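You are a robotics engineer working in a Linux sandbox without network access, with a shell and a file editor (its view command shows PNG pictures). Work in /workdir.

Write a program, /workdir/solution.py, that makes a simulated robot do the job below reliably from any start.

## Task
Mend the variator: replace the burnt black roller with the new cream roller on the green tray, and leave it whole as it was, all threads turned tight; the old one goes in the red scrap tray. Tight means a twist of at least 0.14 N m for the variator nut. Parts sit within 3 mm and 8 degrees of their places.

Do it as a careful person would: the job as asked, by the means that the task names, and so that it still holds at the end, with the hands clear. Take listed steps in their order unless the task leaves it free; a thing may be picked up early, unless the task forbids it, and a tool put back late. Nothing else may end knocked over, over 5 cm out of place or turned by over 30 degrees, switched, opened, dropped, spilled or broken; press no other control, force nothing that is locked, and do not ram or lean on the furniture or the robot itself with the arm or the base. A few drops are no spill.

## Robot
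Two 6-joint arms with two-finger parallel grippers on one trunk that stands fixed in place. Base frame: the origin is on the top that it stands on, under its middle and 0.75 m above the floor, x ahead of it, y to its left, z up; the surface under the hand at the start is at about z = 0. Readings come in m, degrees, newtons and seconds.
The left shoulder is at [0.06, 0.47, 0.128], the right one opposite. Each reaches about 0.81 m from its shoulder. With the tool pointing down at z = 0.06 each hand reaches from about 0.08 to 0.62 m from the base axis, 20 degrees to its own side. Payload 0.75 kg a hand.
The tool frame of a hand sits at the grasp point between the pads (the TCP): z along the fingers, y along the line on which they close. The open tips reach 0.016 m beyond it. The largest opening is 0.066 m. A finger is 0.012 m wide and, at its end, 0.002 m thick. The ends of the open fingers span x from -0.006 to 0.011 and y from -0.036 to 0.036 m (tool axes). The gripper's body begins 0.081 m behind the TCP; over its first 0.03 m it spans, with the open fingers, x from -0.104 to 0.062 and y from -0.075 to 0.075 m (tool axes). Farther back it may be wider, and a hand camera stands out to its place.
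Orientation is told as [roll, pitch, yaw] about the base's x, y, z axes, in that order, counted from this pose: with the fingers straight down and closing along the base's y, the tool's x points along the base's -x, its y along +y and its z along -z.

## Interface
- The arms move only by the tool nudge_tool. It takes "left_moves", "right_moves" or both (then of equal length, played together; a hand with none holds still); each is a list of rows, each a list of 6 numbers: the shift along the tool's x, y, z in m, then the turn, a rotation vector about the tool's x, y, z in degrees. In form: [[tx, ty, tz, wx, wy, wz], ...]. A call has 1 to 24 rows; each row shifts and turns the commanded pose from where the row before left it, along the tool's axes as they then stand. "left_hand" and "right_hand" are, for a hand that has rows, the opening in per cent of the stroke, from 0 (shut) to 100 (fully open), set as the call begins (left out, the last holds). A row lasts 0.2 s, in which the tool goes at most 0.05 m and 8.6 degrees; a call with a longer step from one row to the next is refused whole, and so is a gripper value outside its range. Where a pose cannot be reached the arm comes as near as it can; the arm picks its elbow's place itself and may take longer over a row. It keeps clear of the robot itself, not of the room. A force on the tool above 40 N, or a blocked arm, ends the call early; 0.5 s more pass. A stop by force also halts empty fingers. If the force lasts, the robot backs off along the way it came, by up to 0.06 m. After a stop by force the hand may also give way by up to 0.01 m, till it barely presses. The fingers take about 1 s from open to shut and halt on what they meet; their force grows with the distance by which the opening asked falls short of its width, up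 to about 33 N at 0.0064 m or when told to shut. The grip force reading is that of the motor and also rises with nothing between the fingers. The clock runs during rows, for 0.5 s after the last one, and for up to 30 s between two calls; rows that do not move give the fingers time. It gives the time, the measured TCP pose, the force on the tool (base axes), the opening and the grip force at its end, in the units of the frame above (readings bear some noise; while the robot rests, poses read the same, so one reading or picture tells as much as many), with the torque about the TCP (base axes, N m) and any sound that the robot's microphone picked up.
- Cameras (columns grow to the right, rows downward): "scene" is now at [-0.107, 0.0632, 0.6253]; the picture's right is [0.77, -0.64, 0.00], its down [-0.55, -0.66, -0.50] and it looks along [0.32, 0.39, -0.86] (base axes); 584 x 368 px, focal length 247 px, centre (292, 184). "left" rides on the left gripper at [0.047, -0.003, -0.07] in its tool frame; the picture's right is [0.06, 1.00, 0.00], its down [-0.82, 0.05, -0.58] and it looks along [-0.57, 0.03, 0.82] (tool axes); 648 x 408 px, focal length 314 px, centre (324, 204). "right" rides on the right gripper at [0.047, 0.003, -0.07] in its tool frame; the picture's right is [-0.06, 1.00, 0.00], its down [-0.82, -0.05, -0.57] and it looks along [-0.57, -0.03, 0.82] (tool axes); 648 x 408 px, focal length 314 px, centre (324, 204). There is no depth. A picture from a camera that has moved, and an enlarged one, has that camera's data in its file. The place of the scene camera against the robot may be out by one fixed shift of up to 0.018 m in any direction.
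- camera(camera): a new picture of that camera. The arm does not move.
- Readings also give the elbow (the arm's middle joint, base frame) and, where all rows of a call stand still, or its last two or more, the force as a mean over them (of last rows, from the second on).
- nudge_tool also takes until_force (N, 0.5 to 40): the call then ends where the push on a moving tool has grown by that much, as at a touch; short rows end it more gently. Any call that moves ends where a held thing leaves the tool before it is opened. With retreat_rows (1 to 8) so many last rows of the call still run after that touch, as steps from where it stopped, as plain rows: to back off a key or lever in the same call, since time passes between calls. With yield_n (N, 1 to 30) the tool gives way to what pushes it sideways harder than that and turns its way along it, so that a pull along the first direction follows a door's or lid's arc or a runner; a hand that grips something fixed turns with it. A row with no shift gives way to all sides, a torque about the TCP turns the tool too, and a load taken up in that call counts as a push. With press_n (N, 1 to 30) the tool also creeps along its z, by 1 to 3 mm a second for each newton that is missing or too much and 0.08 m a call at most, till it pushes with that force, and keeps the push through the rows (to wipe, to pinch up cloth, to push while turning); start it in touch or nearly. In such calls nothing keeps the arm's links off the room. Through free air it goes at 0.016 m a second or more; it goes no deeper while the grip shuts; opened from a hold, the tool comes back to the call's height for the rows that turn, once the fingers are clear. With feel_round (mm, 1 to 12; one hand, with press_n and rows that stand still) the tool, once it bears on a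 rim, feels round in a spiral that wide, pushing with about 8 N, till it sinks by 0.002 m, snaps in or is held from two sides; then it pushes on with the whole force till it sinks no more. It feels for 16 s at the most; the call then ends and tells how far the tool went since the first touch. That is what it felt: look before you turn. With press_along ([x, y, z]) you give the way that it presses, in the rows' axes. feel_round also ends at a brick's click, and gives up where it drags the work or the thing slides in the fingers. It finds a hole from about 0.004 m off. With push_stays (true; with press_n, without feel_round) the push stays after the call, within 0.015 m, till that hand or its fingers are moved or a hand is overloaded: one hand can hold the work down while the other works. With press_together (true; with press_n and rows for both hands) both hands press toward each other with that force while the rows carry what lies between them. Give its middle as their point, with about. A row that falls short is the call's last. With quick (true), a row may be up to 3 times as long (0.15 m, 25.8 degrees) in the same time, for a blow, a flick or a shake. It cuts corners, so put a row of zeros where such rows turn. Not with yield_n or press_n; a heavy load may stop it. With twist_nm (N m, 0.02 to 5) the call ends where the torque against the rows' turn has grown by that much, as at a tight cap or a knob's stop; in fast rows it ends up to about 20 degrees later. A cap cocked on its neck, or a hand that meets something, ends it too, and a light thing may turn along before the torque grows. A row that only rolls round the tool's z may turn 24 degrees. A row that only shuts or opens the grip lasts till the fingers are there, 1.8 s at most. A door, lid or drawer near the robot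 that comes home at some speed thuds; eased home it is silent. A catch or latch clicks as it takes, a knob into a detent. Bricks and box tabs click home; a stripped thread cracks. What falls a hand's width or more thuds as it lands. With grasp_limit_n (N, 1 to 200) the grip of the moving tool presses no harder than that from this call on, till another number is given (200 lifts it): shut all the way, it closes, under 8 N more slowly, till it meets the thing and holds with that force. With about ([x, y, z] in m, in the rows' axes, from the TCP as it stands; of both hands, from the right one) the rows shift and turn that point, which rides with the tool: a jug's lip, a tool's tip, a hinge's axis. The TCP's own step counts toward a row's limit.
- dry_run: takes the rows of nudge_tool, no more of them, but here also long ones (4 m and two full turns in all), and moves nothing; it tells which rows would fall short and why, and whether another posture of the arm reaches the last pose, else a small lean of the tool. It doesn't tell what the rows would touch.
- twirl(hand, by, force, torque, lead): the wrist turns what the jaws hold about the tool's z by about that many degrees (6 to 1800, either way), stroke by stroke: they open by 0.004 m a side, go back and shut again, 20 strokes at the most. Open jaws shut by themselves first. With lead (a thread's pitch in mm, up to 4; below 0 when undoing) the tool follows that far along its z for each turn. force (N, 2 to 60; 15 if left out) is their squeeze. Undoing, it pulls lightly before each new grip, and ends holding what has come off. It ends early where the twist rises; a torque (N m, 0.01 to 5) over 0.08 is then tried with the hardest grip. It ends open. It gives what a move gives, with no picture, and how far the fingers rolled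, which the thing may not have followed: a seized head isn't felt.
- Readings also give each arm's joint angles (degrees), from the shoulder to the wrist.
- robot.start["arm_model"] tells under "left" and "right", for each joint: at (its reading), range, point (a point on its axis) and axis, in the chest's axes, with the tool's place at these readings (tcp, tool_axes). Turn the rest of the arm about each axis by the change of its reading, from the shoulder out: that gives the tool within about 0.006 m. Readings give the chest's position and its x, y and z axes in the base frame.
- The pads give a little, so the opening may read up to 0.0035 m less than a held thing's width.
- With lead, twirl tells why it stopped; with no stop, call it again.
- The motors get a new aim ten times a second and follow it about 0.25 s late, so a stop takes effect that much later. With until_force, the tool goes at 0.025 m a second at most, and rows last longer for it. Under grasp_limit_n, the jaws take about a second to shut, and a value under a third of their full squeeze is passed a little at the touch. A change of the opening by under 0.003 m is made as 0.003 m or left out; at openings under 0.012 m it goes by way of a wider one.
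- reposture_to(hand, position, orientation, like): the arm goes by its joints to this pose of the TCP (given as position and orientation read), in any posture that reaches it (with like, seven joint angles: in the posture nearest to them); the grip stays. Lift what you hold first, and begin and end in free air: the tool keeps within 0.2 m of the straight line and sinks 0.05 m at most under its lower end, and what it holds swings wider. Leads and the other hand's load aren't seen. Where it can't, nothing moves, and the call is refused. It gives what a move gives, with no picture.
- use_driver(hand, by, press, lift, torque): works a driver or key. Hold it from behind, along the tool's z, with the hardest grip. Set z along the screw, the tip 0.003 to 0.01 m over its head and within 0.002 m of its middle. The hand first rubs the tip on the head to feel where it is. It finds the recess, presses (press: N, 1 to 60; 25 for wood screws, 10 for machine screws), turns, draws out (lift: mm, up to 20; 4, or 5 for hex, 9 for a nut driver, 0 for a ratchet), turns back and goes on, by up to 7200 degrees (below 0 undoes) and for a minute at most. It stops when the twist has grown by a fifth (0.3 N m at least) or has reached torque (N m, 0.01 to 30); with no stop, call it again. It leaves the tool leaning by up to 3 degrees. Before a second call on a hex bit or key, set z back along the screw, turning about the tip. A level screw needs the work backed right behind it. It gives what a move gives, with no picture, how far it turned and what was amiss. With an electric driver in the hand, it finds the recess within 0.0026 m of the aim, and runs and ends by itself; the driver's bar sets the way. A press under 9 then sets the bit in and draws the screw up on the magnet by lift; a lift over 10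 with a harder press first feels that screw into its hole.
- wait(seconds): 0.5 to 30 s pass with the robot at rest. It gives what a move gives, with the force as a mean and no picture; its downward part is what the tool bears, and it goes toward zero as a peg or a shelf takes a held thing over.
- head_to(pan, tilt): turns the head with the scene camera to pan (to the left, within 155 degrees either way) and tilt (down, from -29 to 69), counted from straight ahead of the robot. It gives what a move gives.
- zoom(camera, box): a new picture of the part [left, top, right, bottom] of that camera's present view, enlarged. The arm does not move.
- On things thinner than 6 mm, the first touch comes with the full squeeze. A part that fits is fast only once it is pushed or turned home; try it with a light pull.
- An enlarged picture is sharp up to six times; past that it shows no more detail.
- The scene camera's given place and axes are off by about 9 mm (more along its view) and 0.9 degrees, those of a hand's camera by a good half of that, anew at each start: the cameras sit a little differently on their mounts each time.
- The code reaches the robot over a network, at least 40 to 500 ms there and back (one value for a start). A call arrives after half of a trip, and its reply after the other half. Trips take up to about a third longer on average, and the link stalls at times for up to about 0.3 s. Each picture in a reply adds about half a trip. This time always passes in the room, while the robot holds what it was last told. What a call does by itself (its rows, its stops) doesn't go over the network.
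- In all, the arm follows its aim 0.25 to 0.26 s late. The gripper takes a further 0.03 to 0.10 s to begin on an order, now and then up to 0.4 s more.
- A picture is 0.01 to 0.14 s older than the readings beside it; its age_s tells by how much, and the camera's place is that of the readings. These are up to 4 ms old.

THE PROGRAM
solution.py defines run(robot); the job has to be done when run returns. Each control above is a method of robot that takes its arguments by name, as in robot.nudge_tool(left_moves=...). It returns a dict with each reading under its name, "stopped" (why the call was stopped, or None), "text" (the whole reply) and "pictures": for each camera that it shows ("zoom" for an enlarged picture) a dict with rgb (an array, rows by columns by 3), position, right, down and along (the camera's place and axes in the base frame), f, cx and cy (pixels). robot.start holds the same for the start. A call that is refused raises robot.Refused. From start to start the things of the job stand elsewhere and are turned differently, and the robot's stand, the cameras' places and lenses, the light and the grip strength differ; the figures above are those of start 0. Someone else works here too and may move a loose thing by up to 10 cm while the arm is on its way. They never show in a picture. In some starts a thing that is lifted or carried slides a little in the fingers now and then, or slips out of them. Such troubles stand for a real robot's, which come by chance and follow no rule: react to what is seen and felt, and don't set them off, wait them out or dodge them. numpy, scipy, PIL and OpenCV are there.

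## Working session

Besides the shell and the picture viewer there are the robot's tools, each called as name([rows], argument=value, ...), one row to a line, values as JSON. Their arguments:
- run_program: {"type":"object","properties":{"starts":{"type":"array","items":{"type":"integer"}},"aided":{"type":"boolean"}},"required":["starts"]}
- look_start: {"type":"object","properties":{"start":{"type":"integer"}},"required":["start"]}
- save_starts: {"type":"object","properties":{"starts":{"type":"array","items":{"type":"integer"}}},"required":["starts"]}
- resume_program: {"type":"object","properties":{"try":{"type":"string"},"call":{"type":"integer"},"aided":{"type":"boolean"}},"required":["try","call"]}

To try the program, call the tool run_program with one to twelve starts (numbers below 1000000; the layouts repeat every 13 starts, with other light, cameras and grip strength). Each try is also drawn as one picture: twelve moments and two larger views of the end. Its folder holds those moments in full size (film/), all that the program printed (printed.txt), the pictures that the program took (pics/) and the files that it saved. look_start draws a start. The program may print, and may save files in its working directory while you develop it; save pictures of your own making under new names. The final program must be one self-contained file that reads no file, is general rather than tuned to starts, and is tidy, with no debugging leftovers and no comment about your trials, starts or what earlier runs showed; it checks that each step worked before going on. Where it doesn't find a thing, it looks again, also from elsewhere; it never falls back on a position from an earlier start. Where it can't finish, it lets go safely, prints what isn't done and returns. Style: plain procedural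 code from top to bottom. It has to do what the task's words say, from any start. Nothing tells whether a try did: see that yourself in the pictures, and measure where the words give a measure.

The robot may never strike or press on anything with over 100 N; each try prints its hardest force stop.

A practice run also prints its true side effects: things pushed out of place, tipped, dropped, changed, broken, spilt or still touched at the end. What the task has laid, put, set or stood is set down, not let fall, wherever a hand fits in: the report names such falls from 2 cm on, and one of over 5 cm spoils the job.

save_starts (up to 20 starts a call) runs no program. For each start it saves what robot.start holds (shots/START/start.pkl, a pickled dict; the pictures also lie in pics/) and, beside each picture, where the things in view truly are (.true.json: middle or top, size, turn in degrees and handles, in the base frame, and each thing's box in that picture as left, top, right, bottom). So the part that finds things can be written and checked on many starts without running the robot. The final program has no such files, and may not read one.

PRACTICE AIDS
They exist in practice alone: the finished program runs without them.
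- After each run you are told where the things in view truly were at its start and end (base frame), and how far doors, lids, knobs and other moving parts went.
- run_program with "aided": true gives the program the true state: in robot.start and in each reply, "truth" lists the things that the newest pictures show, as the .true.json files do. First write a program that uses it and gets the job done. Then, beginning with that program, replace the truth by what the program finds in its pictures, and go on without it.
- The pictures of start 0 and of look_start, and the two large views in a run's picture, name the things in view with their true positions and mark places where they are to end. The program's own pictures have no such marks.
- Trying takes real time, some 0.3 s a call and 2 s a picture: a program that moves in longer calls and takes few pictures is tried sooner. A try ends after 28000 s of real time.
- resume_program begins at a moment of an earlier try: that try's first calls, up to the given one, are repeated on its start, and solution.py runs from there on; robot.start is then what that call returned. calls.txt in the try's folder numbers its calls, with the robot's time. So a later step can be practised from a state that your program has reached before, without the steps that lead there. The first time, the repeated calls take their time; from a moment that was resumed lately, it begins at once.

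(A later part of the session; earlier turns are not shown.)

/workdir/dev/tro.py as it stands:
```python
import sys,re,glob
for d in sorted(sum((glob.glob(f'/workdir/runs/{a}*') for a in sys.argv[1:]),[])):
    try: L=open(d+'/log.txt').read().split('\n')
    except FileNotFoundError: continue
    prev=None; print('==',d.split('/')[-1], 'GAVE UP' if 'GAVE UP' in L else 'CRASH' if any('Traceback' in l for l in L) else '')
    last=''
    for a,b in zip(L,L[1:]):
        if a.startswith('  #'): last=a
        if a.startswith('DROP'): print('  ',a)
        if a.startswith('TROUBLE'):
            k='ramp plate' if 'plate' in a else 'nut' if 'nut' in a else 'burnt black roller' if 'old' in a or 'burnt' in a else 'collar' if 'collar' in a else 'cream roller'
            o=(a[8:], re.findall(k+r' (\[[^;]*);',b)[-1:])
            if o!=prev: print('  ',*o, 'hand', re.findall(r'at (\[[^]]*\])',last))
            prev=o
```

run_program(starts=[53,54,55,56,57,58,59,60,61,62], aided=true)

```text
start 53: the program ran to its end; ended at 771 s after 489 calls; force stops 0; side effects: none; picture: runs/038_start53/film.png
truly, at the start (base frame, m): variator pulley on its stand middle [0.305, 0.31, 0.045], turned -86.0 degrees; cream roller middle [0.207, 0.102, 0.014], turned 156.0 degrees; ramp plate middle [0.305, 0.31, 0.057], turned -86.0 degrees; spacer collar middle [0.305, 0.31, 0.069], turned -86.0 degrees; variator nut middle [0.305, 0.31, 0.08], turned -86.0 degrees; scrap top [0.359, 0.154, 0.004], turned -173.0 degrees; clutch pressure plate middle [0.49, -0.328, 0.017], turned -80.0 degrees; cardboard scrap middle [0.53, -0.541, 0.001], turned -90.0 degrees; blue flat screwdriver middle [0.545, -0.361, 0.009], turned 93.0 degrees; worn brake shoe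 middle [0.475, -0.31, 0.013], turned 38.0 degrees; green wire middle [0.461, 0.581, 0.078]; emery stick middle [0.394, -0.27, 0.003], turned 8.0 degrees; gear lever middle [0.629, -0.365, 0.026], turned -88.0 degrees; primary gear middle [0.666, -0.446, 0.059], turned -12.0 degrees; starter motor middle [0.661, -0.363, 0.036], turned -117.0 degrees; clutch plate middle [0.618, -0.29, 0.039], turned -72.0 degrees
truly, at the end (base frame, m): variator pulley on its stand middle [0.305, 0.31, 0.045], turned -86.0 degrees; cream roller middle [0.308, 0.275, 0.04], turned -86.0 degrees; cream roller middle [0.337, 0.295, 0.04], turned -26.0 degrees; cream roller middle [0.334, 0.33, 0.04], turned 34.0 degrees; ramp plate middle [0.305, 0.311, 0.057], turned -86.0 degrees; spacer collar middle [0.304, 0.31, 0.069], turned -86.0 degrees; variator nut middle [0.305, 0.31, 0.08], turned 155.0 degrees; burnt black roller middle [0.352, 0.152, 0.014], turned -2.0 degrees; scrap top [0.359, 0.154, 0.004], turned -173.0 degrees; clutch pressure plate middle [0.49, -0.328, 0.017], turned -80.0 degrees; cardboard scrap middle [0.53, -0.541, 0.001], turned -90.0 degrees; blue flat screwdriver middle [0.545, -0.361, 0.009], turned 93.0 degrees; worn brake shoe middle [0.475, -0.31, 0.013], turned 38.0 degrees; green wire middle [0.461, 0.581, 0.078]; emery stick middle [0.394, -0.27, 0.003], turned 8.0 degrees; gear lever middle [0.629, -0.365, 0.026], turned -88.0 degrees
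truly, parts that move: choke lever turns from 0 (shut) to 45 (open) degrees: -0 at the start, -0 to -0 on the way, -0 at the end; fuel tap lever turns from 0 (shut) to 90 (open) degrees: 0 at the start, 0 to 0 on the way, 0 at the end
Could not fit the new roller yet: the new roller slipped out of the fingers
DONE

start 54: the program ran to its end; ended at 795 s after 693 calls; force stops 0; side effects: none; picture: runs/038_start54/film.png
truly, at the start (base frame, m): variator pulley on its stand middle [0.29, 0.28, 0.045], turned -89.0 degrees; cream roller middle [0.208, 0.126, 0.014], turned -155.0 degrees; ramp plate middle [0.29, 0.28, 0.057], turned -89.0 degrees; spacer collar middle [0.29, 0.28, 0.069], turned -89.0 degrees; variator nut middle [0.29, 0.28, 0.08], turned -89.0 degrees; scrap top [0.351, 0.14, 0.004], turned 97.0 degrees; clutch pressure plate middle [0.49, -0.328, 0.017], turned -80.0 degrees; cardboard scrap middle [0.53, -0.541, 0.001], turned -90.0 degrees; blue flat screwdriver middle [0.545, -0.361, 0.009], turned 93.0 degrees; worn brake shoe middle [0.475, -0.31, 0.013], turned 38.0 degrees; emery stick middle [0.394, -0.27, 0.003], turned 8.0 degrees; gear lever middle [0.629, -0.365, 0.026], turned -88.0 degrees; primary gear middle [0.666, -0.446, 0.059], turned -12.0 degrees; starter motor middle [0.661, -0.363, 0.036], turned -117.0 degrees; clutch plate middle [0.618, -0.29, 0.039], turned -72.0 degrees; float bowl middle [0.425, -0.187, 0.018], turned -120.0 degrees
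truly, at the end (base frame, m): variator pulley on its stand middle [0.289, 0.28, 0.045], turned -89.0 degrees; cream roller middle [0.32, 0.263, 0.04], turned -29.0 degrees; cream roller middle [0.319, 0.299, 0.04], turned 31.0 degrees; ramp plate middle [0.289, 0.28, 0.057], turned -89.0 degrees; spacer collar middle [0.289, 0.28, 0.069], turned -90.0 degrees; variator nut middle [0.289, 0.28, 0.08], turned 153.0 degrees; burnt black roller middle [0.347, 0.138, 0.014], turned -180.0 degrees; scrap top [0.351, 0.14, 0.004], turned 97.0 degrees; clutch pressure plate middle [0.49, -0.328, 0.017], turned -80.0 degrees; cardboard scrap middle [0.53, -0.541, 0.001], turned -90.0 degrees; blue flat screwdriver middle [0.545, -0.361, 0.009], turned 93.0 degrees; worn brake shoe middle [0.475, -0.31, 0.013], turned 38.0 degrees; emery stick middle [0.394, -0.27, 0.003], turned 8.0 degrees; gear lever middle [0.629, -0.365, 0.026], turned -88.0 degrees; primary gear middle [0.666, -0.446, 0.059], turned -12.0 degrees; starter motor middle [0.661, -0.363, 0.036], turned -117.0 degrees
Could not put the burnt roller in the scrap tray yet: the old roller slipped out of the fingers
Could not fit the new roller yet: the new roller slipped out of the fingers
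Could not put on the ramp plate yet: the plate slipped out of the fingers
Could not put on the ramp plate yet: the plate slipped out of the fingers
DONE

start 55: the program ran to its end; ended at 1059 s after 654 calls; force stops 0; side effects: none; picture: runs/038_start55/film.png
truly, at the start (base frame, m): variator pulley on its stand middle [0.159, 0.274, 0.045], turned -101.0 degrees; cream roller middle [0.204, 0.113, 0.014], turned -159.0 degrees; ramp plate middle [0.159, 0.274, 0.057], turned -101.0 degrees; variator nut middle [0.159, 0.274, 0.08], turned -101.0 degrees; scrap top [0.337, 0.14, 0.004], turned -101.0 degrees; clutch pressure plate middle [0.49, -0.328, 0.017], turned -80.0 degrees; cardboard scrap middle [0.53, -0.541, 0.001], turned -90.0 degrees; blue flat screwdriver middle [0.545, -0.361, 0.009], turned 93.0 degrees; worn brake shoe middle [0.475, -0.31, 0.013], turned 38.0 degrees; emery stick middle [0.394, -0.27, 0.003], turned 8.0 degrees; gear lever middle [0.629, -0.365, 0.026], turned -88.0 degrees; primary gear middle [0.666, -0.446, 0.059], turned -12.0 degrees; starter motor middle [0.661, -0.363, 0.036], turned -117.0 degrees; clutch plate middle [0.618, -0.29, 0.039], turned -72.0 degrees; float bowl middle [0.425, -0.187, 0.018], turned -120.0 degrees; finned cylinder middle [0.688, -0.445, 0.022], turned 105.0 degrees
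truly, at the end (base frame, m): variator pulley on its stand middle [0.159, 0.275, 0.045], turned -101.0 degrees; ramp plate middle [0.159, 0.275, 0.057], turned -102.0 degrees; variator nut middle [0.159, 0.275, 0.08], turned 135.0 degrees; burnt black roller middle [0.331, 0.139, 0.014], turned 3.0 degrees; scrap top [0.337, 0.14, 0.004], turned -101.0 degrees; clutch pressure plate middle [0.49, -0.328, 0.017], turned -80.0 degrees; cardboard scrap middle [0.53, -0.541, 0.001], turned -90.0 degrees; blue flat screwdriver middle [0.545, -0.361, 0.009], turned 93.0 degrees; worn brake shoe middle [0.475, -0.31, 0.013], turned 38.0 degrees; emery stick middle [0.394, -0.27, 0.003], turned 8.0 degrees; gear lever middle [0.629, -0.365, 0.026], turned -88.0 degrees; primary gear middle [0.666, -0.446, 0.059], turned -12.0 degrees; starter motor middle [0.661, -0.363, 0.036], turned -117.0 degrees; clutch plate middle [0.618, -0.29, 0.039], turned -72.0 degrees; float bowl middle [0.425, -0.187, 0.018], turned -120.0 degrees; finned cylinder middle [0.688, -0.445, 0.022], turned 105.0 degrees
truly, parts that move: choke lever turns from 0 (shut) to 45 (open) degrees: -0 at the start, -0 to -0 on the way, -0 at the end; fuel tap lever turns from 0 (shut) to 90 (open) degrees: 0 at the start, 0 to 0 on the way, 0 at the end
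Could not take off the collar yet: the collar slipped out of the fingers
Could not take off the ramp plate yet: the plate slipped out of the fingers
Could not fit the new roller yet: the new roller slipped out of the fingers
Could not fit the new roller yet: the new roller slipped out of the fingers
Could not fit the new roller yet: the new roller slipped out of the fingers
DONE

start 56: the program ran to its end; ended at 585 s after 484 calls; force stops 0; side effects: none; picture: runs/038_start56/film.png
truly, at the start (base frame, m): variator pulley on its stand middle [0.253, 0.335, 0.045], turned -36.0 degrees; cream roller middle [0.213, 0.112, 0.014], turned 148.0 degrees; ramp plate middle [0.253, 0.335, 0.057], turned -36.0 degrees; variator nut middle [0.253, 0.335, 0.08], turned -36.0 degrees; scrap top [0.352, 0.177, 0.004], turned -77.0 degrees; clutch pressure plate middle [0.49, -0.328, 0.017], turned -80.0 degrees; cardboard scrap middle [0.53, -0.541, 0.001], turned -90.0 degrees; blue flat screwdriver middle [0.545, -0.361, 0.009], turned 93.0 degrees; worn brake shoe middle [0.475, -0.31, 0.013], turned 38.0 degrees; emery stick middle [0.394, -0.27, 0.003], turned 8.0 degrees; gear lever middle [0.629, -0.365, 0.026], turned -88.0 degrees; primary gear middle [0.666, -0.446, 0.059], turned -12.0 degrees; starter motor middle [0.661, -0.363, 0.036], turned -117.0 degrees; clutch plate middle [0.618, -0.29, 0.039], turned -72.0 degrees; float bowl middle [0.425, -0.187, 0.018], turned -120.0 degrees; finned cylinder middle [0.688, -0.445, 0.022], turned 105.0 degrees
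truly, at the end (base frame, m): variator pulley on its stand middle [0.253, 0.335, 0.045], turned -36.0 degrees; ramp plate middle [0.253, 0.335, 0.057], turned -36.0 degrees; spacer collar middle [0.253, 0.335, 0.069], turned -18.0 degrees; variator nut middle [0.222, 0.338, 0.059], turned -51.0 degrees; burnt black roller middle [0.329, 0.182, 0.014], turned 13.0 degrees; scrap top [0.352, 0.177, 0.004], turned -77.0 degrees; clutch pressure plate middle [0.49, -0.328, 0.017], turned -80.0 degrees; cardboard scrap middle [0.53, -0.541, 0.001], turned -90.0 degrees; blue flat screwdriver middle [0.545, -0.361, 0.009], turned 93.0 degrees; worn brake shoe middle [0.475, -0.31, 0.013], turned 38.0 degrees; emery stick middle [0.394, -0.27, 0.003], turned 8.0 degrees; gear lever middle [0.629, -0.365, 0.026], turned -88.0 degrees; primary gear middle [0.666, -0.446, 0.059], turned -12.0 degrees; starter motor middle [0.661, -0.363, 0.036], turned -117.0 degrees; clutch plate middle [0.618, -0.29, 0.039], turned -72.0 degrees; float bowl middle [0.425, -0.187, 0.018], turned -120.0 degrees
Could not take off the ramp plate yet: the plate slipped out of the fingers
Could not put the burnt roller in the scrap tray yet: the old roller slipped out of the fingers
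Could not put the burnt roller in the scrap tray yet: the old roller slipped out of the fingers
Could not screw on the nut yet: the nut slipped out of the fingers
Could not screw on the nut yet: the fingers met something above the nut
Could not screw on the nut yet: the fingers met something above the nut
Could not screw on the nut yet: the fingers met something above the nut
Could not screw on the nut yet: the fingers met something above the nut
GAVE UP

start 57: the program ran to its end; ended at 264 s after 187 calls; force stops 0; side effects: none; picture: runs/038_start57/film.png
truly, at the start (base frame, m): variator pulley on its stand middle [0.224, 0.309, 0.045], turned -53.0 degrees; cream roller middle [0.223, 0.099, 0.014], turned -163.0 degrees; ramp plate middle [0.224, 0.309, 0.057], turned -53.0 degrees; variator nut middle [0.224, 0.309, 0.08], turned -53.0 degrees; scrap top [0.334, 0.145, 0.004], turned -89.0 degrees; clutch pressure plate middle [0.49, -0.328, 0.017], turned -80.0 degrees; cardboard scrap middle [0.53, -0.541, 0.001], turned -90.0 degrees; blue flat screwdriver middle [0.545, -0.361, 0.009], turned 93.0 degrees; worn brake shoe middle [0.475, -0.31, 0.013], turned 38.0 degrees; emery stick middle [0.394, -0.27, 0.003], turned 8.0 degrees; gear lever middle [0.629, -0.365, 0.026], turned -88.0 degrees; primary gear middle [0.666, -0.446, 0.059], turned -12.0 degrees; green wire middle [0.461, 0.581, 0.078]; starter motor middle [0.661, -0.363, 0.036], turned -117.0 degrees; clutch plate middle [0.618, -0.29, 0.039], turned -72.0 degrees; float bowl middle [0.425, -0.187, 0.018], turned -120.0 degrees
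truly, at the end (base frame, m): variator pulley on its stand middle [0.224, 0.309, 0.045], turned -53.0 degrees; cream roller middle [0.223, 0.099, 0.014], turned -163.0 degrees; ramp plate middle [0.224, 0.309, 0.057], turned -52.0 degrees; spacer collar middle [0.224, 0.309, 0.069], turned -31.0 degrees; variator nut middle [0.193, 0.318, 0.059], turned -83.0 degrees; scrap top [0.334, 0.145, 0.004], turned -89.0 degrees; clutch pressure plate middle [0.49, -0.328, 0.017], turned -80.0 degrees; cardboard scrap middle [0.53, -0.541, 0.001], turned -90.0 degrees; blue flat screwdriver middle [0.545, -0.361, 0.009], turned 93.0 degrees; worn brake shoe middle [0.475, -0.31, 0.013], turned 38.0 degrees; emery stick middle [0.394, -0.27, 0.003], turned 8.0 degrees; gear lever middle [0.629, -0.365, 0.026], turned -88.0 degrees; primary gear middle [0.666, -0.446, 0.059], turned -12.0 degrees; green wire middle [0.461, 0.581, 0.078]; starter motor middle [0.661, -0.363, 0.036], turned -117.0 degrees; clutch plate middle [0.618, -0.29, 0.039], turned -72.0 degrees
Could not take off the nut yet: the nut slipped out of the fingers
Could not take off the nut yet: the fingers met something above the nut
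Could not take off the nut yet: the fingers met something above the nut
Could not take off the nut yet: the fingers met something above the nut
Could not take off the nut yet: the fingers met something above the nut
GAVE UP

start 58: the program ran to its end; ended at 836 s after 526 calls; force stops 0; side effects: none; picture: runs/038_start58/film.png
truly, at the start (base frame, m): variator pulley on its stand middle [0.265, 0.294, 0.045], turned -80.0 degrees; cream roller middle [0.244, 0.13, 0.014], turned -178.0 degrees; ramp plate middle [0.265, 0.294, 0.057], turned -80.0 degrees; variator nut middle [0.265, 0.294, 0.08], turned -80.0 degrees; scrap top [0.358, 0.145, 0.004], turned -78.0 degrees; clutch pressure plate middle [0.49, -0.328, 0.017], turned -80.0 degrees; cardboard scrap middle [0.53, -0.541, 0.001], turned -90.0 degrees; blue flat screwdriver middle [0.545, -0.361, 0.009], turned 93.0 degrees; worn brake shoe middle [0.475, -0.31, 0.013], turned 38.0 degrees; emery stick middle [0.394, -0.27, 0.003], turned 8.0 degrees; gear lever middle [0.629, -0.365, 0.026], turned -88.0 degrees; primary gear middle [0.666, -0.446, 0.059], turned -12.0 degrees; starter motor middle [0.661, -0.363, 0.036], turned -117.0 degrees; clutch plate middle [0.618, -0.29, 0.039], turned -72.0 degrees; float bowl middle [0.425, -0.187, 0.018], turned -120.0 degrees; finned cylinder middle [0.688, -0.445, 0.022], turned 105.0 degrees
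truly, at the end (base frame, m): variator pulley on its stand middle [0.265, 0.294, 0.045], turned -80.0 degrees; cream roller middle [0.298, 0.282, 0.04], turned -21.0 degrees; cream roller middle [0.292, 0.317, 0.04], turned 39.0 degrees; ramp plate middle [0.265, 0.295, 0.057], turned -79.0 degrees; variator nut middle [0.265, 0.294, 0.08], turned 135.0 degrees; burnt black roller middle [0.334, 0.158, 0.012], turned 31.0 degrees; scrap top [0.358, 0.145, 0.004], turned -78.0 degrees; clutch pressure plate middle [0.49, -0.328, 0.017], turned -80.0 degrees; cardboard scrap middle [0.53, -0.541, 0.001], turned -90.0 degrees; blue flat screwdriver middle [0.545, -0.361, 0.009], turned 93.0 degrees; worn brake shoe middle [0.475, -0.31, 0.013], turned 38.0 degrees; emery stick middle [0.394, -0.27, 0.003], turned 8.0 degrees; gear lever middle [0.629, -0.365, 0.026], turned -88.0 degrees; primary gear middle [0.666, -0.446, 0.059], turned -12.0 degrees; starter motor middle [0.661, -0.363, 0.036], turned -117.0 degrees; clutch plate middle [0.618, -0.29, 0.039], turned -72.0 degrees
truly, parts that move: idle screw turns from 0 (shut) to 1440 (open) degrees: -0 at the start, -0 to -0 on the way, -0 at the end
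Could not put the burnt roller in the scrap tray yet: the old roller slipped out of the fingers
Could not put the burnt roller in the scrap tray yet: the old roller slipped out of the fingers
Could not screw on the nut yet: the nut slipped out of the fingers
DONE

start 59: the program ran to its end; ended at 434 s after 357 calls; force stops 0; side effects: none; picture: runs/038_start59/film.png
truly, at the start (base frame, m): variator pulley on its stand middle [0.3, 0.346, 0.045], turned -86.0 degrees; cream roller middle [0.225, 0.081, 0.014], turned -166.0 degrees; ramp plate middle [0.3, 0.346, 0.057], turned -86.0 degrees; variator nut middle [0.3, 0.346, 0.08], turned -86.0 degrees; scrap top [0.363, 0.151, 0.004], turned -88.0 degrees; clutch pressure plate middle [0.49, -0.328, 0.017], turned -80.0 degrees; cardboard scrap middle [0.53, -0.541, 0.001], turned -90.0 degrees; blue flat screwdriver middle [0.545, -0.361, 0.009], turned 93.0 degrees; worn brake shoe middle [0.475, -0.31, 0.013], turned 38.0 degrees; emery stick middle [0.394, -0.27, 0.003], turned 8.0 degrees; gear lever middle [0.629, -0.365, 0.026], turned -88.0 degrees; primary gear middle [0.666, -0.446, 0.059], turned -12.0 degrees; starter motor middle [0.661, -0.363, 0.036], turned -117.0 degrees; clutch plate middle [0.618, -0.29, 0.039], turned -72.0 degrees; float bowl middle [0.425, -0.187, 0.018], turned -120.0 degrees; finned cylinder middle [0.688, -0.445, 0.022], turned 105.0 degrees
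truly, at the end (base frame, m): variator pulley on its stand middle [0.3, 0.346, 0.045], turned -86.0 degrees; cream roller middle [0.303, 0.311, 0.04], turned -86.0 degrees; cream roller middle [0.329, 0.366, 0.04], turned 34.0 degrees; cream roller middle [0.297, 0.381, 0.04], turned 94.0 degrees; cream roller middle [0.268, 0.361, 0.04], turned 154.0 degrees; cream roller middle [0.225, 0.081, 0.014], turned -166.0 degrees; ramp plate middle [0.098, 0.285, 0.007], turned -137.0 degrees; spacer collar middle [0.198, 0.278, 0.005], turned -179.0 degrees; variator nut middle [0.291, 0.227, 0.007], turned -17.0 degrees; burnt black roller middle [0.279, 0.307, 0.04], turned -142.0 degrees; scrap top [0.363, 0.151, 0.004], turned -88.0 degrees; clutch pressure plate middle [0.49, -0.328, 0.017], turned -80.0 degrees; cardboard scrap middle [0.53, -0.541, 0.001], turned -90.0 degrees; blue flat screwdriver middle [0.545, -0.361, 0.009], turned 93.0 degrees; worn brake shoe middle [0.475, -0.31, 0.013], turned 38.0 degrees; emery stick middle [0.394, -0.27, 0.003], turned 8.0 degrees
truly, parts that move: choke lever turns from 0 (shut) to 45 (open) degrees: -0 at the start, -0 to -0 on the way, -0 at the end
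Could not take off the collar yet: the collar slipped out of the fingers
Could not take off the collar yet: the collar slipped out of the fingers
Could not put the burnt roller in the scrap tray yet: the old roller slipped out of the fingers
Could not put the burnt roller in the scrap tray yet: the fingers met something above the old roller
Could not put the burnt roller in the scrap tray yet: the fingers met something above the old roller
Could not put the burnt roller in the scrap tray yet: the fingers met something above the old roller
Could not put the burnt roller in the scrap tray yet: the fingers met something above the old roller
GAVE UP

start 60: the program ran to its end; ended at 925 s after 651 calls; force stops 0; side effects: none; picture: runs/038_start60/film.png
truly, at the start (base frame, m): variator pulley on its stand middle [0.138, 0.31, 0.045], turned -72.0 degrees; cream roller middle [0.19, 0.104, 0.014], turned 167.0 degrees; ramp plate middle [0.138, 0.31, 0.057], turned -72.0 degrees; variator nut middle [0.138, 0.31, 0.08], turned -72.0 degrees; scrap top [0.334, 0.153, 0.004], turned -82.0 degrees; clutch pressure plate middle [0.49, -0.328, 0.017], turned -80.0 degrees; cardboard scrap middle [0.53, -0.541, 0.001], turned -90.0 degrees; blue flat screwdriver middle [0.545, -0.361, 0.009], turned 93.0 degrees; worn brake shoe middle [0.475, -0.31, 0.013], turned 38.0 degrees; green wire middle [0.461, 0.581, 0.078]; emery stick middle [0.394, -0.27, 0.003], turned 8.0 degrees; gear lever middle [0.629, -0.365, 0.026], turned -88.0 degrees; primary gear middle [0.666, -0.446, 0.059], turned -12.0 degrees; starter motor middle [0.661, -0.363, 0.036], turned -117.0 degrees; clutch plate middle [0.618, -0.29, 0.039], turned -72.0 degrees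; float bowl middle [0.425, -0.187, 0.018], turned -120.0 degrees
truly, at the end (base frame, m): variator pulley on its stand middle [0.138, 0.31, 0.045], turned -72.0 degrees; ramp plate middle [0.138, 0.31, 0.057], turned -72.0 degrees; variator nut middle [0.138, 0.31, 0.08], turned 3.0 degrees; burnt black roller middle [0.33, 0.156, 0.014], turned -2.0 degrees; scrap top [0.334, 0.153, 0.004], turned -82.0 degrees; clutch pressure plate middle [0.49, -0.328, 0.017], turned -80.0 degrees; cardboard scrap middle [0.53, -0.541, 0.001], turned -90.0 degrees; blue flat screwdriver middle [0.545, -0.361, 0.009], turned 93.0 degrees; worn brake shoe middle [0.475, -0.31, 0.013], turned 38.0 degrees; green wire middle [0.461, 0.581, 0.078]; emery stick middle [0.394, -0.27, 0.003], turned 8.0 degrees; gear lever middle [0.629, -0.365, 0.026], turned -88.0 degrees; primary gear middle [0.666, -0.446, 0.059], turned -12.0 degrees; starter motor middle [0.661, -0.363, 0.036], turned -117.0 degrees; clutch plate middle [0.618, -0.29, 0.039], turned -72.0 degrees; float bowl middle [0.425, -0.187, 0.018], turned -120.0 degrees
truly, parts that move: choke lever turns from 0 (shut) to 45 (open) degrees: -0 at the start, -0 to -0 on the way, -0 at the end; fuel tap lever turns from 0 (shut) to 90 (open) degrees: 0 at the start, 0 to 0 on the way, 0 at the end
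Could not put the burnt roller in the scrap tray yet: the old roller slipped out of the fingers
Could not fit the new roller yet: the new roller slipped out of the fingers
Could not put on the ramp plate yet: the plate slipped out of the fingers
Could not put on the collar yet: the collar slipped out of the fingers
Could not screw on the nut yet: the nut slipped out of the fingers
Could not screw on the nut yet: the nut slipped out of the fingers
DONE

start 61: the program ran to its end; ended at 961 s after 953 calls; force stops 0; side effects: none; picture: runs/038_start61/film.png
truly, at the start (base frame, m): variator pulley on its stand middle [0.283, 0.322, 0.045], turned -55.0 degrees; cream roller middle [0.231, 0.112, 0.014], turned -166.0 degrees; ramp plate middle [0.283, 0.322, 0.057], turned -55.0 degrees; variator nut middle [0.283, 0.322, 0.08], turned -55.0 degrees; scrap top [0.354, 0.161, 0.004], turned -90.0 degrees; clutch pressure plate middle [0.49, -0.328, 0.017], turned -80.0 degrees; cardboard scrap middle [0.53, -0.541, 0.001], turned -90.0 degrees; blue flat screwdriver middle [0.545, -0.361, 0.009], turned 93.0 degrees; worn brake shoe middle [0.475, -0.31, 0.013], turned 38.0 degrees; emery stick middle [0.394, -0.27, 0.003], turned 8.0 degrees; gear lever middle [0.629, -0.365, 0.026], turned -88.0 degrees; primary gear middle [0.666, -0.446, 0.059], turned -12.0 degrees; starter motor middle [0.661, -0.363, 0.036], turned -117.0 degrees; clutch plate middle [0.618, -0.29, 0.039], turned -72.0 degrees; float bowl middle [0.425, -0.187, 0.018], turned -120.0 degrees; finned cylinder middle [0.688, -0.445, 0.022], turned 105.0 degrees
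truly, at the end (base frame, m): variator pulley on its stand middle [0.283, 0.322, 0.045], turned -55.0 degrees; cream roller middle [0.304, 0.293, 0.04], turned -55.0 degrees; cream roller middle [0.319, 0.326, 0.04], turned 5.0 degrees; cream roller middle [0.298, 0.355, 0.04], turned 65.0 degrees; cream roller middle [0.263, 0.351, 0.04], turned 125.0 degrees; cream roller middle [0.248, 0.319, 0.04], turned -175.0 degrees; cream roller middle [0.269, 0.289, 0.045], turned 156.0 degrees; ramp plate middle [0.084, 0.27, 0.007], turned -102.0 degrees; spacer collar middle [0.29, 0.458, 0.005], turned -24.0 degrees; variator nut middle [0.191, 0.234, 0.007], turned -24.0 degrees; burnt black roller middle [0.348, 0.163, 0.014], turned 5.0 degrees; scrap top [0.354, 0.161, 0.004], turned -90.0 degrees; clutch pressure plate middle [0.49, -0.328, 0.017], turned -80.0 degrees; cardboard scrap middle [0.53, -0.541, 0.001], turned -90.0 degrees; blue flat screwdriver middle [0.545, -0.361, 0.009], turned 93.0 degrees; worn brake shoe middle [0.475, -0.31, 0.013], turned 38.0 degrees
truly, parts that move: choke lever turns from 0 (shut) to 45 (open) degrees: -0 at the start, -0 to -0 on the way, -0 at the end; fuel tap lever turns from 0 (shut) to 90 (open) degrees: 0 at the start, 0 to 0 on the way, 0 at the end; air screw turns from 0 (shut) to 1440 (open) degrees: -0 at the start, -0 to -0 on the way, -0 at the end
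Could not fit the new roller yet: the new roller slipped out of the fingers
Could not fit the new roller yet: the new roller is nowhere to be seen
Could not fit the new roller yet: the new roller is nowhere to be seen
Could not fit the new roller yet: the new roller is nowhere to be seen
Could not fit the new roller yet: the new roller is nowhere to be seen
GAVE UP

start 62: the program ran to its end; ended at 1055 s after 750 calls; force stops 0; side effects: none; picture: runs/038_start62/film.png
truly, at the start (base frame, m): variator pulley on its stand middle [0.18, 0.317, 0.045], turned -77.0 degrees; cream roller middle [0.208, 0.111, 0.014], turned -165.0 degrees; ramp plate middle [0.18, 0.317, 0.057], turned -77.0 degrees; variator nut middle [0.18, 0.317, 0.08], turned -77.0 degrees; scrap top [0.325, 0.141, 0.004], turned 177.0 degrees; clutch pressure plate middle [0.49, -0.328, 0.017], turned -80.0 degrees; cardboard scrap middle [0.53, -0.541, 0.001], turned -90.0 degrees; blue flat screwdriver middle [0.545, -0.361, 0.009], turned 93.0 degrees; worn brake shoe middle [0.475, -0.31, 0.013], turned 38.0 degrees; emery stick middle [0.394, -0.27, 0.003], turned 8.0 degrees; gear lever middle [0.629, -0.365, 0.026], turned -88.0 degrees; primary gear middle [0.666, -0.446, 0.059], turned -12.0 degrees; starter motor middle [0.661, -0.363, 0.036], turned -117.0 degrees; clutch plate middle [0.618, -0.29, 0.039], turned -72.0 degrees; float bowl middle [0.425, -0.187, 0.018], turned -120.0 degrees; finned cylinder middle [0.688, -0.445, 0.022], turned 105.0 degrees
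truly, at the end (base frame, m): variator pulley on its stand middle [0.18, 0.317, 0.045], turned -77.0 degrees; ramp plate middle [0.181, 0.317, 0.057], turned -77.0 degrees; spacer collar middle [0.181, 0.317, 0.069], turned -124.0 degrees; variator nut middle [0.18, 0.317, 0.08], turned -99.0 degrees; burnt black roller middle [0.324, 0.141, 0.014], turned 0.0 degrees; scrap top [0.325, 0.141, 0.004], turned 177.0 degrees; clutch pressure plate middle [0.49, -0.328, 0.017], turned -80.0 degrees; cardboard scrap middle [0.53, -0.541, 0.001], turned -90.0 degrees; blue flat screwdriver middle [0.545, -0.361, 0.009], turned 93.0 degrees; worn brake shoe middle [0.475, -0.31, 0.013], turned 38.0 degrees; emery stick middle [0.394, -0.27, 0.003], turned 8.0 degrees; gear lever middle [0.629, -0.365, 0.026], turned -88.0 degrees; primary gear middle [0.666, -0.446, 0.059], turned -12.0 degrees; starter motor middle [0.661, -0.363, 0.036], turned -117.0 degrees; clutch plate middle [0.618, -0.29, 0.039], turned -72.0 degrees; float bowl middle [0.425, -0.187, 0.018], turned -120.0 degrees
truly, parts that move: choke lever turns from 0 (shut) to 45 (open) degrees: -0 at the start, -0 to -0 on the way, -0 at the end
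Could not take off the nut yet: the nut slipped out of the fingers
Could not take off the ramp plate yet: the plate slipped out of the fingers
Could not take off the ramp plate yet: the plate slipped out of the fingers
Could not fit the new roller yet: the new roller slipped out of the fingers
Could not put on the collar yet: the collar slipped out of the fingers
DONE
```

```bash
cd /workdir; python dev/tro.py 038; for r in 56 57 59; do echo == $r; grep -v "PIC\|CANDID\|q 0.[0-3]" runs/038_start$r/log.txt | grep -B16 -m1 "TROUBLE.*met something" | cut -c1-200; done
```

```text
== 038_start53 
   DROP new roller [273.5, 294.1, 56.3] axis [303.5, 314.8, 0.0]
   fit the new roller the new roller slipped out of the fingers ['[286.0, 269.0, 40.0] -178.0 90'] hand ['[276.9, 295.9, 75.5]']
== 038_start54 
   DROP old roller [259.7, 267.5, 76.2] axis [294.0, 283.1, 0.0]
   put the burnt roller in the scrap tray the old roller slipped out of the fingers ['[267.0, 241.0, 40.0] -150.0 90'] hand ['[346.0, 145.9, 65.0]']
   DROP new roller [263.5, 265.1, 41.2] axis [294.0, 283.2, 0.0]
   fit the new roller the new roller slipped out of the fingers ['[260.0, 261.0, 40.0] 33.0 90'] hand ['[267.0, 266.8, 67.3]']
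   put on the ramp plate the plate slipped out of the fingers ['[78.0, 280.0, 7.0] -133.0 0'] hand ['[86.6, 280.3, 37.4]']
   DROP plate [293.6, 284.3, 76.9] axis [293.7, 283.3, 0.0]
   put on the ramp plate the plate slipped out of the fingers ['[290.0, 280.0, 57.0] -89.0 0'] hand ['[296.6, 280.7, 95.6]']
== 038_start55 
   DROP collar [279.1, 311.0, 25.2] axis [158.6, 280.1, 0.0]
   take off the collar the collar slipped out of the fingers ['[284.0, 313.0, 5.0] -71.0 0'] hand ['[281.9, 308.6, 30.1]']
   DROP plate [156.7, 282.9, 81.2] axis [158.7, 280.5, 0.0]
   take off the ramp plate the plate slipped out of the fingers ['[159.0, 274.0, 57.0] -101.0 0'] hand ['[158.5, 280.4, 115.7]']
   DROP new roller [122.6, 269.1, 73.7] axis [158.9, 280.2, 0.0]
   fit the new roller the new roller slipped out of the fingers ['[130.0, 241.0, 40.0] -86.0 90'] hand ['[126.1, 271.8, 82.9]']
   DROP new roller [121.5, 269.6, 67.5] axis [159.2, 280.3, 0.0]
   fit the new roller the new roller slipped out of the fingers ['[131.0, 238.0, 38.0] 126.0 0'] hand ['[126.0, 271.5, 82.5]']
   DROP new roller [62.9, 254.4, 44.0] axis [159.2, 280.3, 0.0]
   fit the new roller the new roller slipped out of the fingers ['[70.0, 231.0, 8.0] 60.0 180'] hand ['[40.3, 251.0, 52.5]']
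== 038_start56 GAVE UP
   DROP plate [293.8, 466.7, 21.5] axis [251.6, 335.2, 0.0]
   take off the ramp plate the plate slipped out of the fingers ['[294.0, 467.0, 7.0] -2.0 0'] hand ['[299.2, 466.3, 33.2]']
   DROP old roller [319.3, 215.4, 34.9] axis [251.9, 335.6, 0.0]
   put the burnt roller in the scrap tray the old roller slipped out of the fingers ['[291.0, 234.0, 8.0] 6.0 0'] hand ['[341.6, 181.9, 61.8]']
   DROP old roller [324.6, 200.0, 45.7] axis [251.9, 335.6, 0.0]
   put the burnt roller in the scrap tray the old roller slipped out of the fingers ['[329.0, 182.0, 14.0] 13.0 90'] hand ['[340.8, 181.0, 66.3]']
   DROP nut [246.9, 336.3, 109.6] axis [251.1, 334.7, 0.0]
   screw on the nut the nut slipped out of the fingers ['[221.0, 339.0, 59.0] -52.0 180'] hand ['[251.0, 334.4, 122.5]']
   screw on the nut the fingers met something above the nut ['[221.0, 338.0, 59.0] -52.0 180'] hand ['[220.7, 339.7, 88.2]']
   screw on the nut the fingers met something above the nut ['[221.0, 338.0, 59.0] -51.0 180'] hand ['[220.0, 338.7, 84.0]']
   screw on the nut the fingers met something above the nut ['[222.0, 338.0, 59.0] -51.0 180'] hand ['[220.0, 338.8, 84.3]']
== 038_start57 GAVE UP
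   DROP nut [216.1, 308.0, 96.1] axis [220.1, 305.4, 0.0]
   take off the nut the nut slipped out of the fingers ['[193.0, 319.0, 59.0] -84.0 180'] hand ['[216.4, 307.2, 121.1]']
   take off the nut the fingers met something above the nut ['[193.0, 319.0, 59.0] -84.0 180'] hand ['[188.8, 315.8, 82.1]']
   take off the nut the fingers met something above the nut ['[194.0, 319.0, 59.0] -83.0 180'] hand ['[190.8, 315.4, 88.2]']
   take off the nut the fingers met something above the nut ['[194.0, 318.0, 59.0] -83.0 180'] hand ['[189.6, 314.8, 84.3]']
   take off the nut the fingers met something above the nut ['[193.0, 318.0, 59.0] -83.0 180'] hand ['[189.6, 314.9, 84.3]']
== 038_start58 
   DROP plate [76.1, 276.1, 13.4] axis [264.4, 288.3, 0.0]
   DROP old roller [299.3, 200.3, 34.9] axis [262.6, 289.0, 0.0]
   put the burnt roller in the scrap tray the old roller slipped out of the fingers ['[256.0, 203.0, 8.0] 99.0 180'] hand ['[350.8, 139.6, 61.0]']
   DROP old roller [331.5, 152.1, 46.2] axis [262.6, 289.0, 0.0]
   put the burnt roller in the scrap tray the old roller slipped out of the fingers ['[334.0, 158.0, 12.0] 31.0 180'] hand ['[349.2, 140.8, 67.0]']
   DROP nut [158.7, 225.2, 22.8] axis [264.6, 289.4, 0.0]
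   screw on the nut the nut slipped out of the fingers ['[160.0, 234.0, 7.0] -41.0 0'] hand ['[261.1, 291.6, 132.2]']
== 038_start59 GAVE UP
   DROP collar [262.3, 316.6, 82.9] axis [301.5, 344.2, 0.0]
   take off the collar the collar slipped out of the fingers ['[259.0, 319.0, 57.0] -93.0 0'] hand ['[200.1, 271.4, 69.0]']
   DROP collar [198.5, 271.2, 26.7] axis [301.5, 344.2, 0.0]
   take off the collar the collar slipped out of the fingers ['[198.0, 278.0, 5.0] -179.0 0'] hand ['[200.0, 268.4, 31.2]']
   DROP old roller [267.3, 324.1, 53.1] axis [301.5, 342.5, 0.0]
   put the burnt roller in the scrap tray the old roller slipped out of the fingers ['[279.0, 309.0, 40.0] -146.0 90'] hand ['[271.5, 326.6, 85.1]']
   put the burnt roller in the scrap tray the fingers met something above the old roller ['[279.0, 310.0, 40.0] -146.0 90'] hand ['[276.9, 325.3, 64.8]']
   put the burnt roller in the scrap tray the fingers met something above the old roller ['[280.0, 308.0, 40.0] -146.0 90'] hand ['[276.5, 325.1, 64.1]']
   put the burnt roller in the scrap tray the fingers met something above the old roller ['[280.0, 307.0, 40.0] -146.0 90'] hand ['[275.7, 324.7, 64.1]']
   put the burnt roller in the scrap tray the fingers met something above the old roller ['[279.0, 309.0, 40.0] -144.0 90'] hand ['[276.9, 325.4, 64.7]']
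== 038_start60 
   DROP plate [275.2, 286.4, 7.8] axis [142.5, 311.5, 0.0]
   DROP old roller [331.6, 157.7, 33.5] axis [141.6, 311.9, 0.0]
   put the burnt roller in the scrap tray the old roller slipped out of the fingers ['[330.0, 156.0, 14.0] -2.0 90'] hand ['[330.3, 154.5, 61.2]']
   DROP new roller [118.2, 284.9, 49.2] axis [141.8, 311.8, 0.0]
   fit the new roller the new roller slipped out of the fingers ['[114.0, 283.0, 40.0] -133.0 90'] hand ['[120.4, 287.2, 74.7]']
   put on the ramp plate the plate slipped out of the fingers ['[271.0, 289.0, 7.0] -54.0 0'] hand ['[273.9, 288.8, 35.0]']
   DROP collar [235.0, 391.1, 43.9] axis [142.9, 311.8, 0.0]
   put on the collar the collar slipped out of the fingers ['[232.0, 388.0, 5.0] -37.0 0'] hand ['[141.0, 315.4, 130.7]']
   DROP nut [142.5, 312.0, 110.8] axis [142.9, 312.0, 0.0]
   screw on the nut the nut slipped out of the fingers ['[138.0, 310.0, 91.0] -173.0 0'] hand ['[143.1, 312.2, 124.3]']
   DROP nut [69.0, 210.7, 13.3] axis [142.9, 312.0, 0.0]
   screw on the nut the nut slipped out of the fingers ['[75.0, 210.0, 7.0] -180.0 0'] hand ['[69.1, 209.5, 27.9]']
== 038_start61 GAVE UP
   DROP new roller [272.7, 295.8, 49.4] axis [291.3, 327.0, 0.0]
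   fit the new roller the new roller slipped out of the fingers ['[269.0, 289.0, 44.0] 156.0 145'] hand ['[278.0, 300.0, 71.0]']
   fit the new roller the new roller is nowhere to be seen ['[269.0, 289.0, 45.0] 156.0 149'] hand ['[49.8, 134.7, 173.8]']
== 038_start62 
   DROP nut [204.1, 292.8, 77.1] axis [180.4, 317.2, 0.0]
   take off the nut the nut slipped out of the fingers ['[205.0, 293.0, 59.0] 98.0 0'] hand ['[265.2, 233.0, 64.0]']
   DROP nut [269.5, 229.9, 3.5] axis [180.4, 317.2, 0.0]
   DROP plate [179.3, 318.6, 70.4] axis [180.0, 317.5, 0.0]
   take off the ramp plate the plate slipped out of the fingers ['[181.0, 317.0, 57.0] -77.0 0'] hand ['[181.0, 318.1, 118.2]']
   DROP plate [219.6, 364.3, 110.7] axis [180.0, 317.5, 0.0]
   take off the ramp plate the plate slipped out of the fingers ['[251.0, 399.0, 28.0] -67.0 23'] hand ['[271.6, 417.9, 91.9]']
   DROP new roller [150.8, 287.2, 74.3] axis [179.6, 317.1, 0.0]
   fit the new roller the new roller slipped out of the fingers ['[153.0, 294.0, 44.0] -56.0 45'] hand ['[156.3, 295.8, 82.4]']
   DROP collar [162.0, 309.4, 109.1] axis [180.4, 317.4, 0.0]
   put on the collar the collar slipped out of the fingers ['[146.0, 304.0, 57.0] -50.0 180'] hand ['[178.7, 319.7, 130.4]']
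== 56
  #401 t=490.4 at [249.6, 336.0, 132.7] slack [1.8, -1.6, 8.3] yaw 124.7/-0.2 lean 1.4 F [0.3, -0.7, -2.6] Tz 0.01 w 0.008 0.1
  #402 t=493.4 at [248.8, 336.2, 134.8] slack [2.6, -1.8, 6.2] yaw -95.3/0.4 lean 1.3 F [1.4, -0.3, -1.1] Tz 0.01 w 0.008 0.0
  #403 t=494.9 at [249.4, 336.2, 170.5] slack [1.2, -1.4, 9.5] yaw -125.4/0.1 lean 1.7 F [-0.5, 0.6, -2.6] Tz 0.02 w 0.066 0.1
  FIT nut [218.6, 338.3, 52.7] off [-0.8, 0.1, 0.7] yaw 0.0 lean 1.0 q 0.71
MATCH nut nut upside down [218.7, 338.2, 52.7] yaw 0 margin 0.16
  #414 t=502.8 at [220.7, 340.4, 142.4] slack [-2.0, -2.2, 2.6] yaw -129.7/0.6 lean 0.9 F [2.2, -1.5, 1.8] Tz -0.01 w 0.066 0.1
  FIT nut [218.7, 338.3, 52.6] off [0.0, 0.2, -0.1] yaw 0.0 lean 1.2 q 0.65
FOUND nut nut upside down [218.8, 338.1, 52.6] yaw 0 margin 0.10
   TRUTH pulley [253.0, 335.0, 45.0] -36.0 0; ramp plate [253.0, 335.0, 57.0] -37.0 0; spacer collar [253.0, 335.0, 69.0] -35.0 0; nut [221.0, 339.0, 59.0] -52.0 180; burnt black roller [329.0, 182.0,
  #416 t=504.4 at [220.0, 340.4, 124.9] slack [-1.2, -2.3, 0.1] yaw -129.7/0.3 lean 0.2 F [-0.3, 0.0, 1.5] Tz -0.01 w 0.0381 0.1
  FIT nut [220.0, 339.2, 54.8] off [1.1, 1.1, 2.2] yaw 0.0 lean 0.1 q 0.72
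  #418 t=505.9 at [220.2, 340.1, 93.6] slack [-0.2, -0.9, 0.2] yaw -129.3/-0.2 lean 0.4 F [-0.1, 0.6, 1.4] Tz 0.0 w 0.032 0.1
  FIT nut [219.9, 339.2, 54.0] off [-0.1, -0.0, -0.7] yaw 0.0 lean 0.1 q 0.68
  #420 t=507.6 at [220.7, 339.7, 88.3] slack [-0.7, -0.5, 5.5] yaw -129.3/-0.1 lean 0.3 F [-0.3, -0.2, 1.4] Tz -0.01 w 0.0318 0.0 stopped in row 2 (left hand): the force on the tool changed by as much
  AFRESH
  #421 t=508.4 at [220.7, 339.7, 88.2] slack [0.0, 0.0, 0.1] yaw -129.4/0.0 lean 0.1 F [1.8, -1.4, 6.0] Tz -0.02 w 0.032 0.1
TROUBLE screw on the nut the fingers met something above the nut
== 57
  #104 t=161.8 at [216.7, 306.8, 121.6] slack [2.9, -2.6, 4.6] yaw 122.1/-0.1 lean 1.2 F [-1.4, 0.5, -2.3] Tz 0.04 w 0.008 0.0
  #105 t=163.1 at [216.9, 306.9, 133.4] slack [2.7, -2.7, 7.6] yaw 122.1/-0.1 lean 1.6 F [-1.0, -0.9, -3.1] Tz -0.02 w 0.008 0.0
  #106 t=166.3 at [217.7, 307.1, 135.4] slack [1.9, -2.9, 5.6] yaw -106.1/0.7 lean 1.3 F [1.1, 0.5, -2.0] Tz 0.01 w 0.008 0.0
  #107 t=167.9 at [212.7, 308.9, 173.0] slack [3.3, -1.7, 7.0] yaw -136.2/0.7 lean 1.2 F [0.5, 0.0, -2.2] Tz 0.01 w 0.0657 0.2
  FIT nut [222.7, 309.5, 77.3] off [2.6, 2.0, 3.8] yaw 26.0 lean 0.7 q 0.43
  FIT nut [188.7, 315.2, 51.8] off [0.0, 0.3, -0.2] yaw 0.0 lean 1.6 q 0.69
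MATCH nut nut upside down [188.8, 315.0, 51.8] yaw 0 margin 0.14
  #118 t=177.0 at [187.8, 316.0, 144.9] slack [1.0, -1.0, 0.1] yaw -140.3/0.4 lean 0.9 F [1.7, -2.3, 1.9] Tz -0.07 w 0.0657 0.1
  FIT nut [188.9, 315.7, 52.5] off [0.0, 0.7, 0.7] yaw 0.0 lean 2.0 q 0.67
FOUND nut nut upside down [188.8, 315.3, 52.5] yaw 0 margin 0.12
   TRUTH pulley [224.0, 309.0, 45.0] -53.0 0; cream roller [223.0, 99.0, 14.0] -163.0 90; ramp plate [224.0, 309.0, 57.0] -53.0 0; spacer collar [224.0, 309.0, 69.0] -53.0 0; nut [193.0, 319.0, 59.0] 
  #120 t=178.8 at [186.0, 315.8, 125.7] slack [2.8, -0.5, -0.7] yaw -140.2/0.3 lean 0.1 F [0.4, -0.8, 0.8] Tz -0.01 w 0.0376 0.1
  FIT nut [188.9, 315.4, 52.3] off [0.1, 0.1, -0.2] yaw 0.0 lean 0.9 q 0.68
  #122 t=180.5 at [188.1, 315.3, 92.7] slack [0.8, -0.1, -1.4] yaw -140.2/-0.4 lean 0.3 F [0.8, -0.6, 2.0] Tz -0.02 w 0.0315 0.0
  FIT nut [188.8, 315.0, 51.1] off [-0.1, -0.2, -1.2] yaw 0.0 lean 0.5 q 0.62
  #124 t=182.2 at [188.8, 315.8, 82.1] slack [0.6, -0.7, -1.2] yaw -140.2/-0.3 lean 0.2 F [-0.7, 1.3, 6.8] Tz -0.05 w 0.0312 0.0
TROUBLE take off the nut the fingers met something above the nut
== 59
  FIT old roller [274.0, 325.3, 33.3] off [-1.0, -0.3, -0.3] yaw 34.6 lean 0.8 q 0.74
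FOUND old roller roller [274.1, 325.2, 33.3] yaw 35 margin 0.09
   TRUTH pulley [300.0, 346.0, 45.0] -86.0 0; cream roller [303.0, 311.0, 40.0] -86.0 89; cream roller [332.0, 331.0, 40.0] -26.0 89; cream roller [329.0, 366.0, 40.0] 34.0 90; cream roller [297.0, 38
  AFRESH
  #270 t=327.6 at [274.3, 325.9, 140.1] slack [0.8, -0.3, 4.9] yaw -136.5/0.4 lean 1.2 F [2.8, -1.4, 0.8] Tz 0.01 w 0.066 0.1
  #271 t=329.6 at [358.0, 148.9, 134.0] slack [2.6, -5.3, 5.0] yaw -180.0/0.3 lean 0.9 F [-2.2, 1.7, -0.8] Tz 0.0 w 0.045 0.1
  TRAY red 0.72 [358.6, 141.6, 4.0]
  #273 t=332.2 at [359.0, 147.2, 132.3] slack [1.6, -3.6, 6.7] yaw -8.6/-0.3 lean 1.0 F [-2.1, 2.6, -0.6] Tz 0.0 w 0.045 0.0
  #274 t=334.2 at [276.5, 325.7, 130.4] slack [-2.4, -0.5, 4.6] yaw 34.6/-0.5 lean 1.0 F [3.0, -2.1, 1.0] Tz 0.0 w 0.027 0.1
  #275 t=335.0 at [274.5, 327.1, 122.3] slack [-0.4, -1.9, 2.7] yaw 34.6/-0.3 lean 0.6 F [1.5, -1.2, 1.4] Tz 0.03 w 0.027 0.0
  FIT old roller [273.7, 324.5, 33.0] off [-0.4, -0.6, -0.3] yaw 34.3 lean 0.1 q 0.69
  #277 t=337.0 at [275.4, 327.3, 78.5] slack [1.2, -0.8, 1.0] yaw 34.3/0.0 lean 0.5 F [-0.4, -0.2, 1.5] Tz 0.03 w 0.021 0.0
  FIT old roller [273.1, 322.9, 32.2] off [-0.6, -1.7, -0.8] yaw 34.1 lean 0.4 q 0.67
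  #279 t=338.4 at [277.0, 326.0, 70.0] slack [-0.0, -1.1, 0.6] yaw 34.3/0.2 lean 0.5 F [0.1, -0.6, 1.3] Tz 0.02 w 0.021 0.0
  #280 t=339.2 at [276.5, 325.4, 65.2] slack [-0.2, -1.2, 0.7] yaw 34.3/0.2 lean 0.5 F [0.8, -0.8, 1.7] Tz 0.04 w 0.021 0.0
  #281 t=340.0 at [276.9, 325.3, 64.8] slack [-1.0, -1.4, -1.1] yaw 34.3/0.2 lean 0.4 F [-1.5, 3.0, 8.3] Tz 0.0 w 0.0206 0.0
TROUBLE put the burnt roller in the scrap tray the fingers met something above the old roller
```

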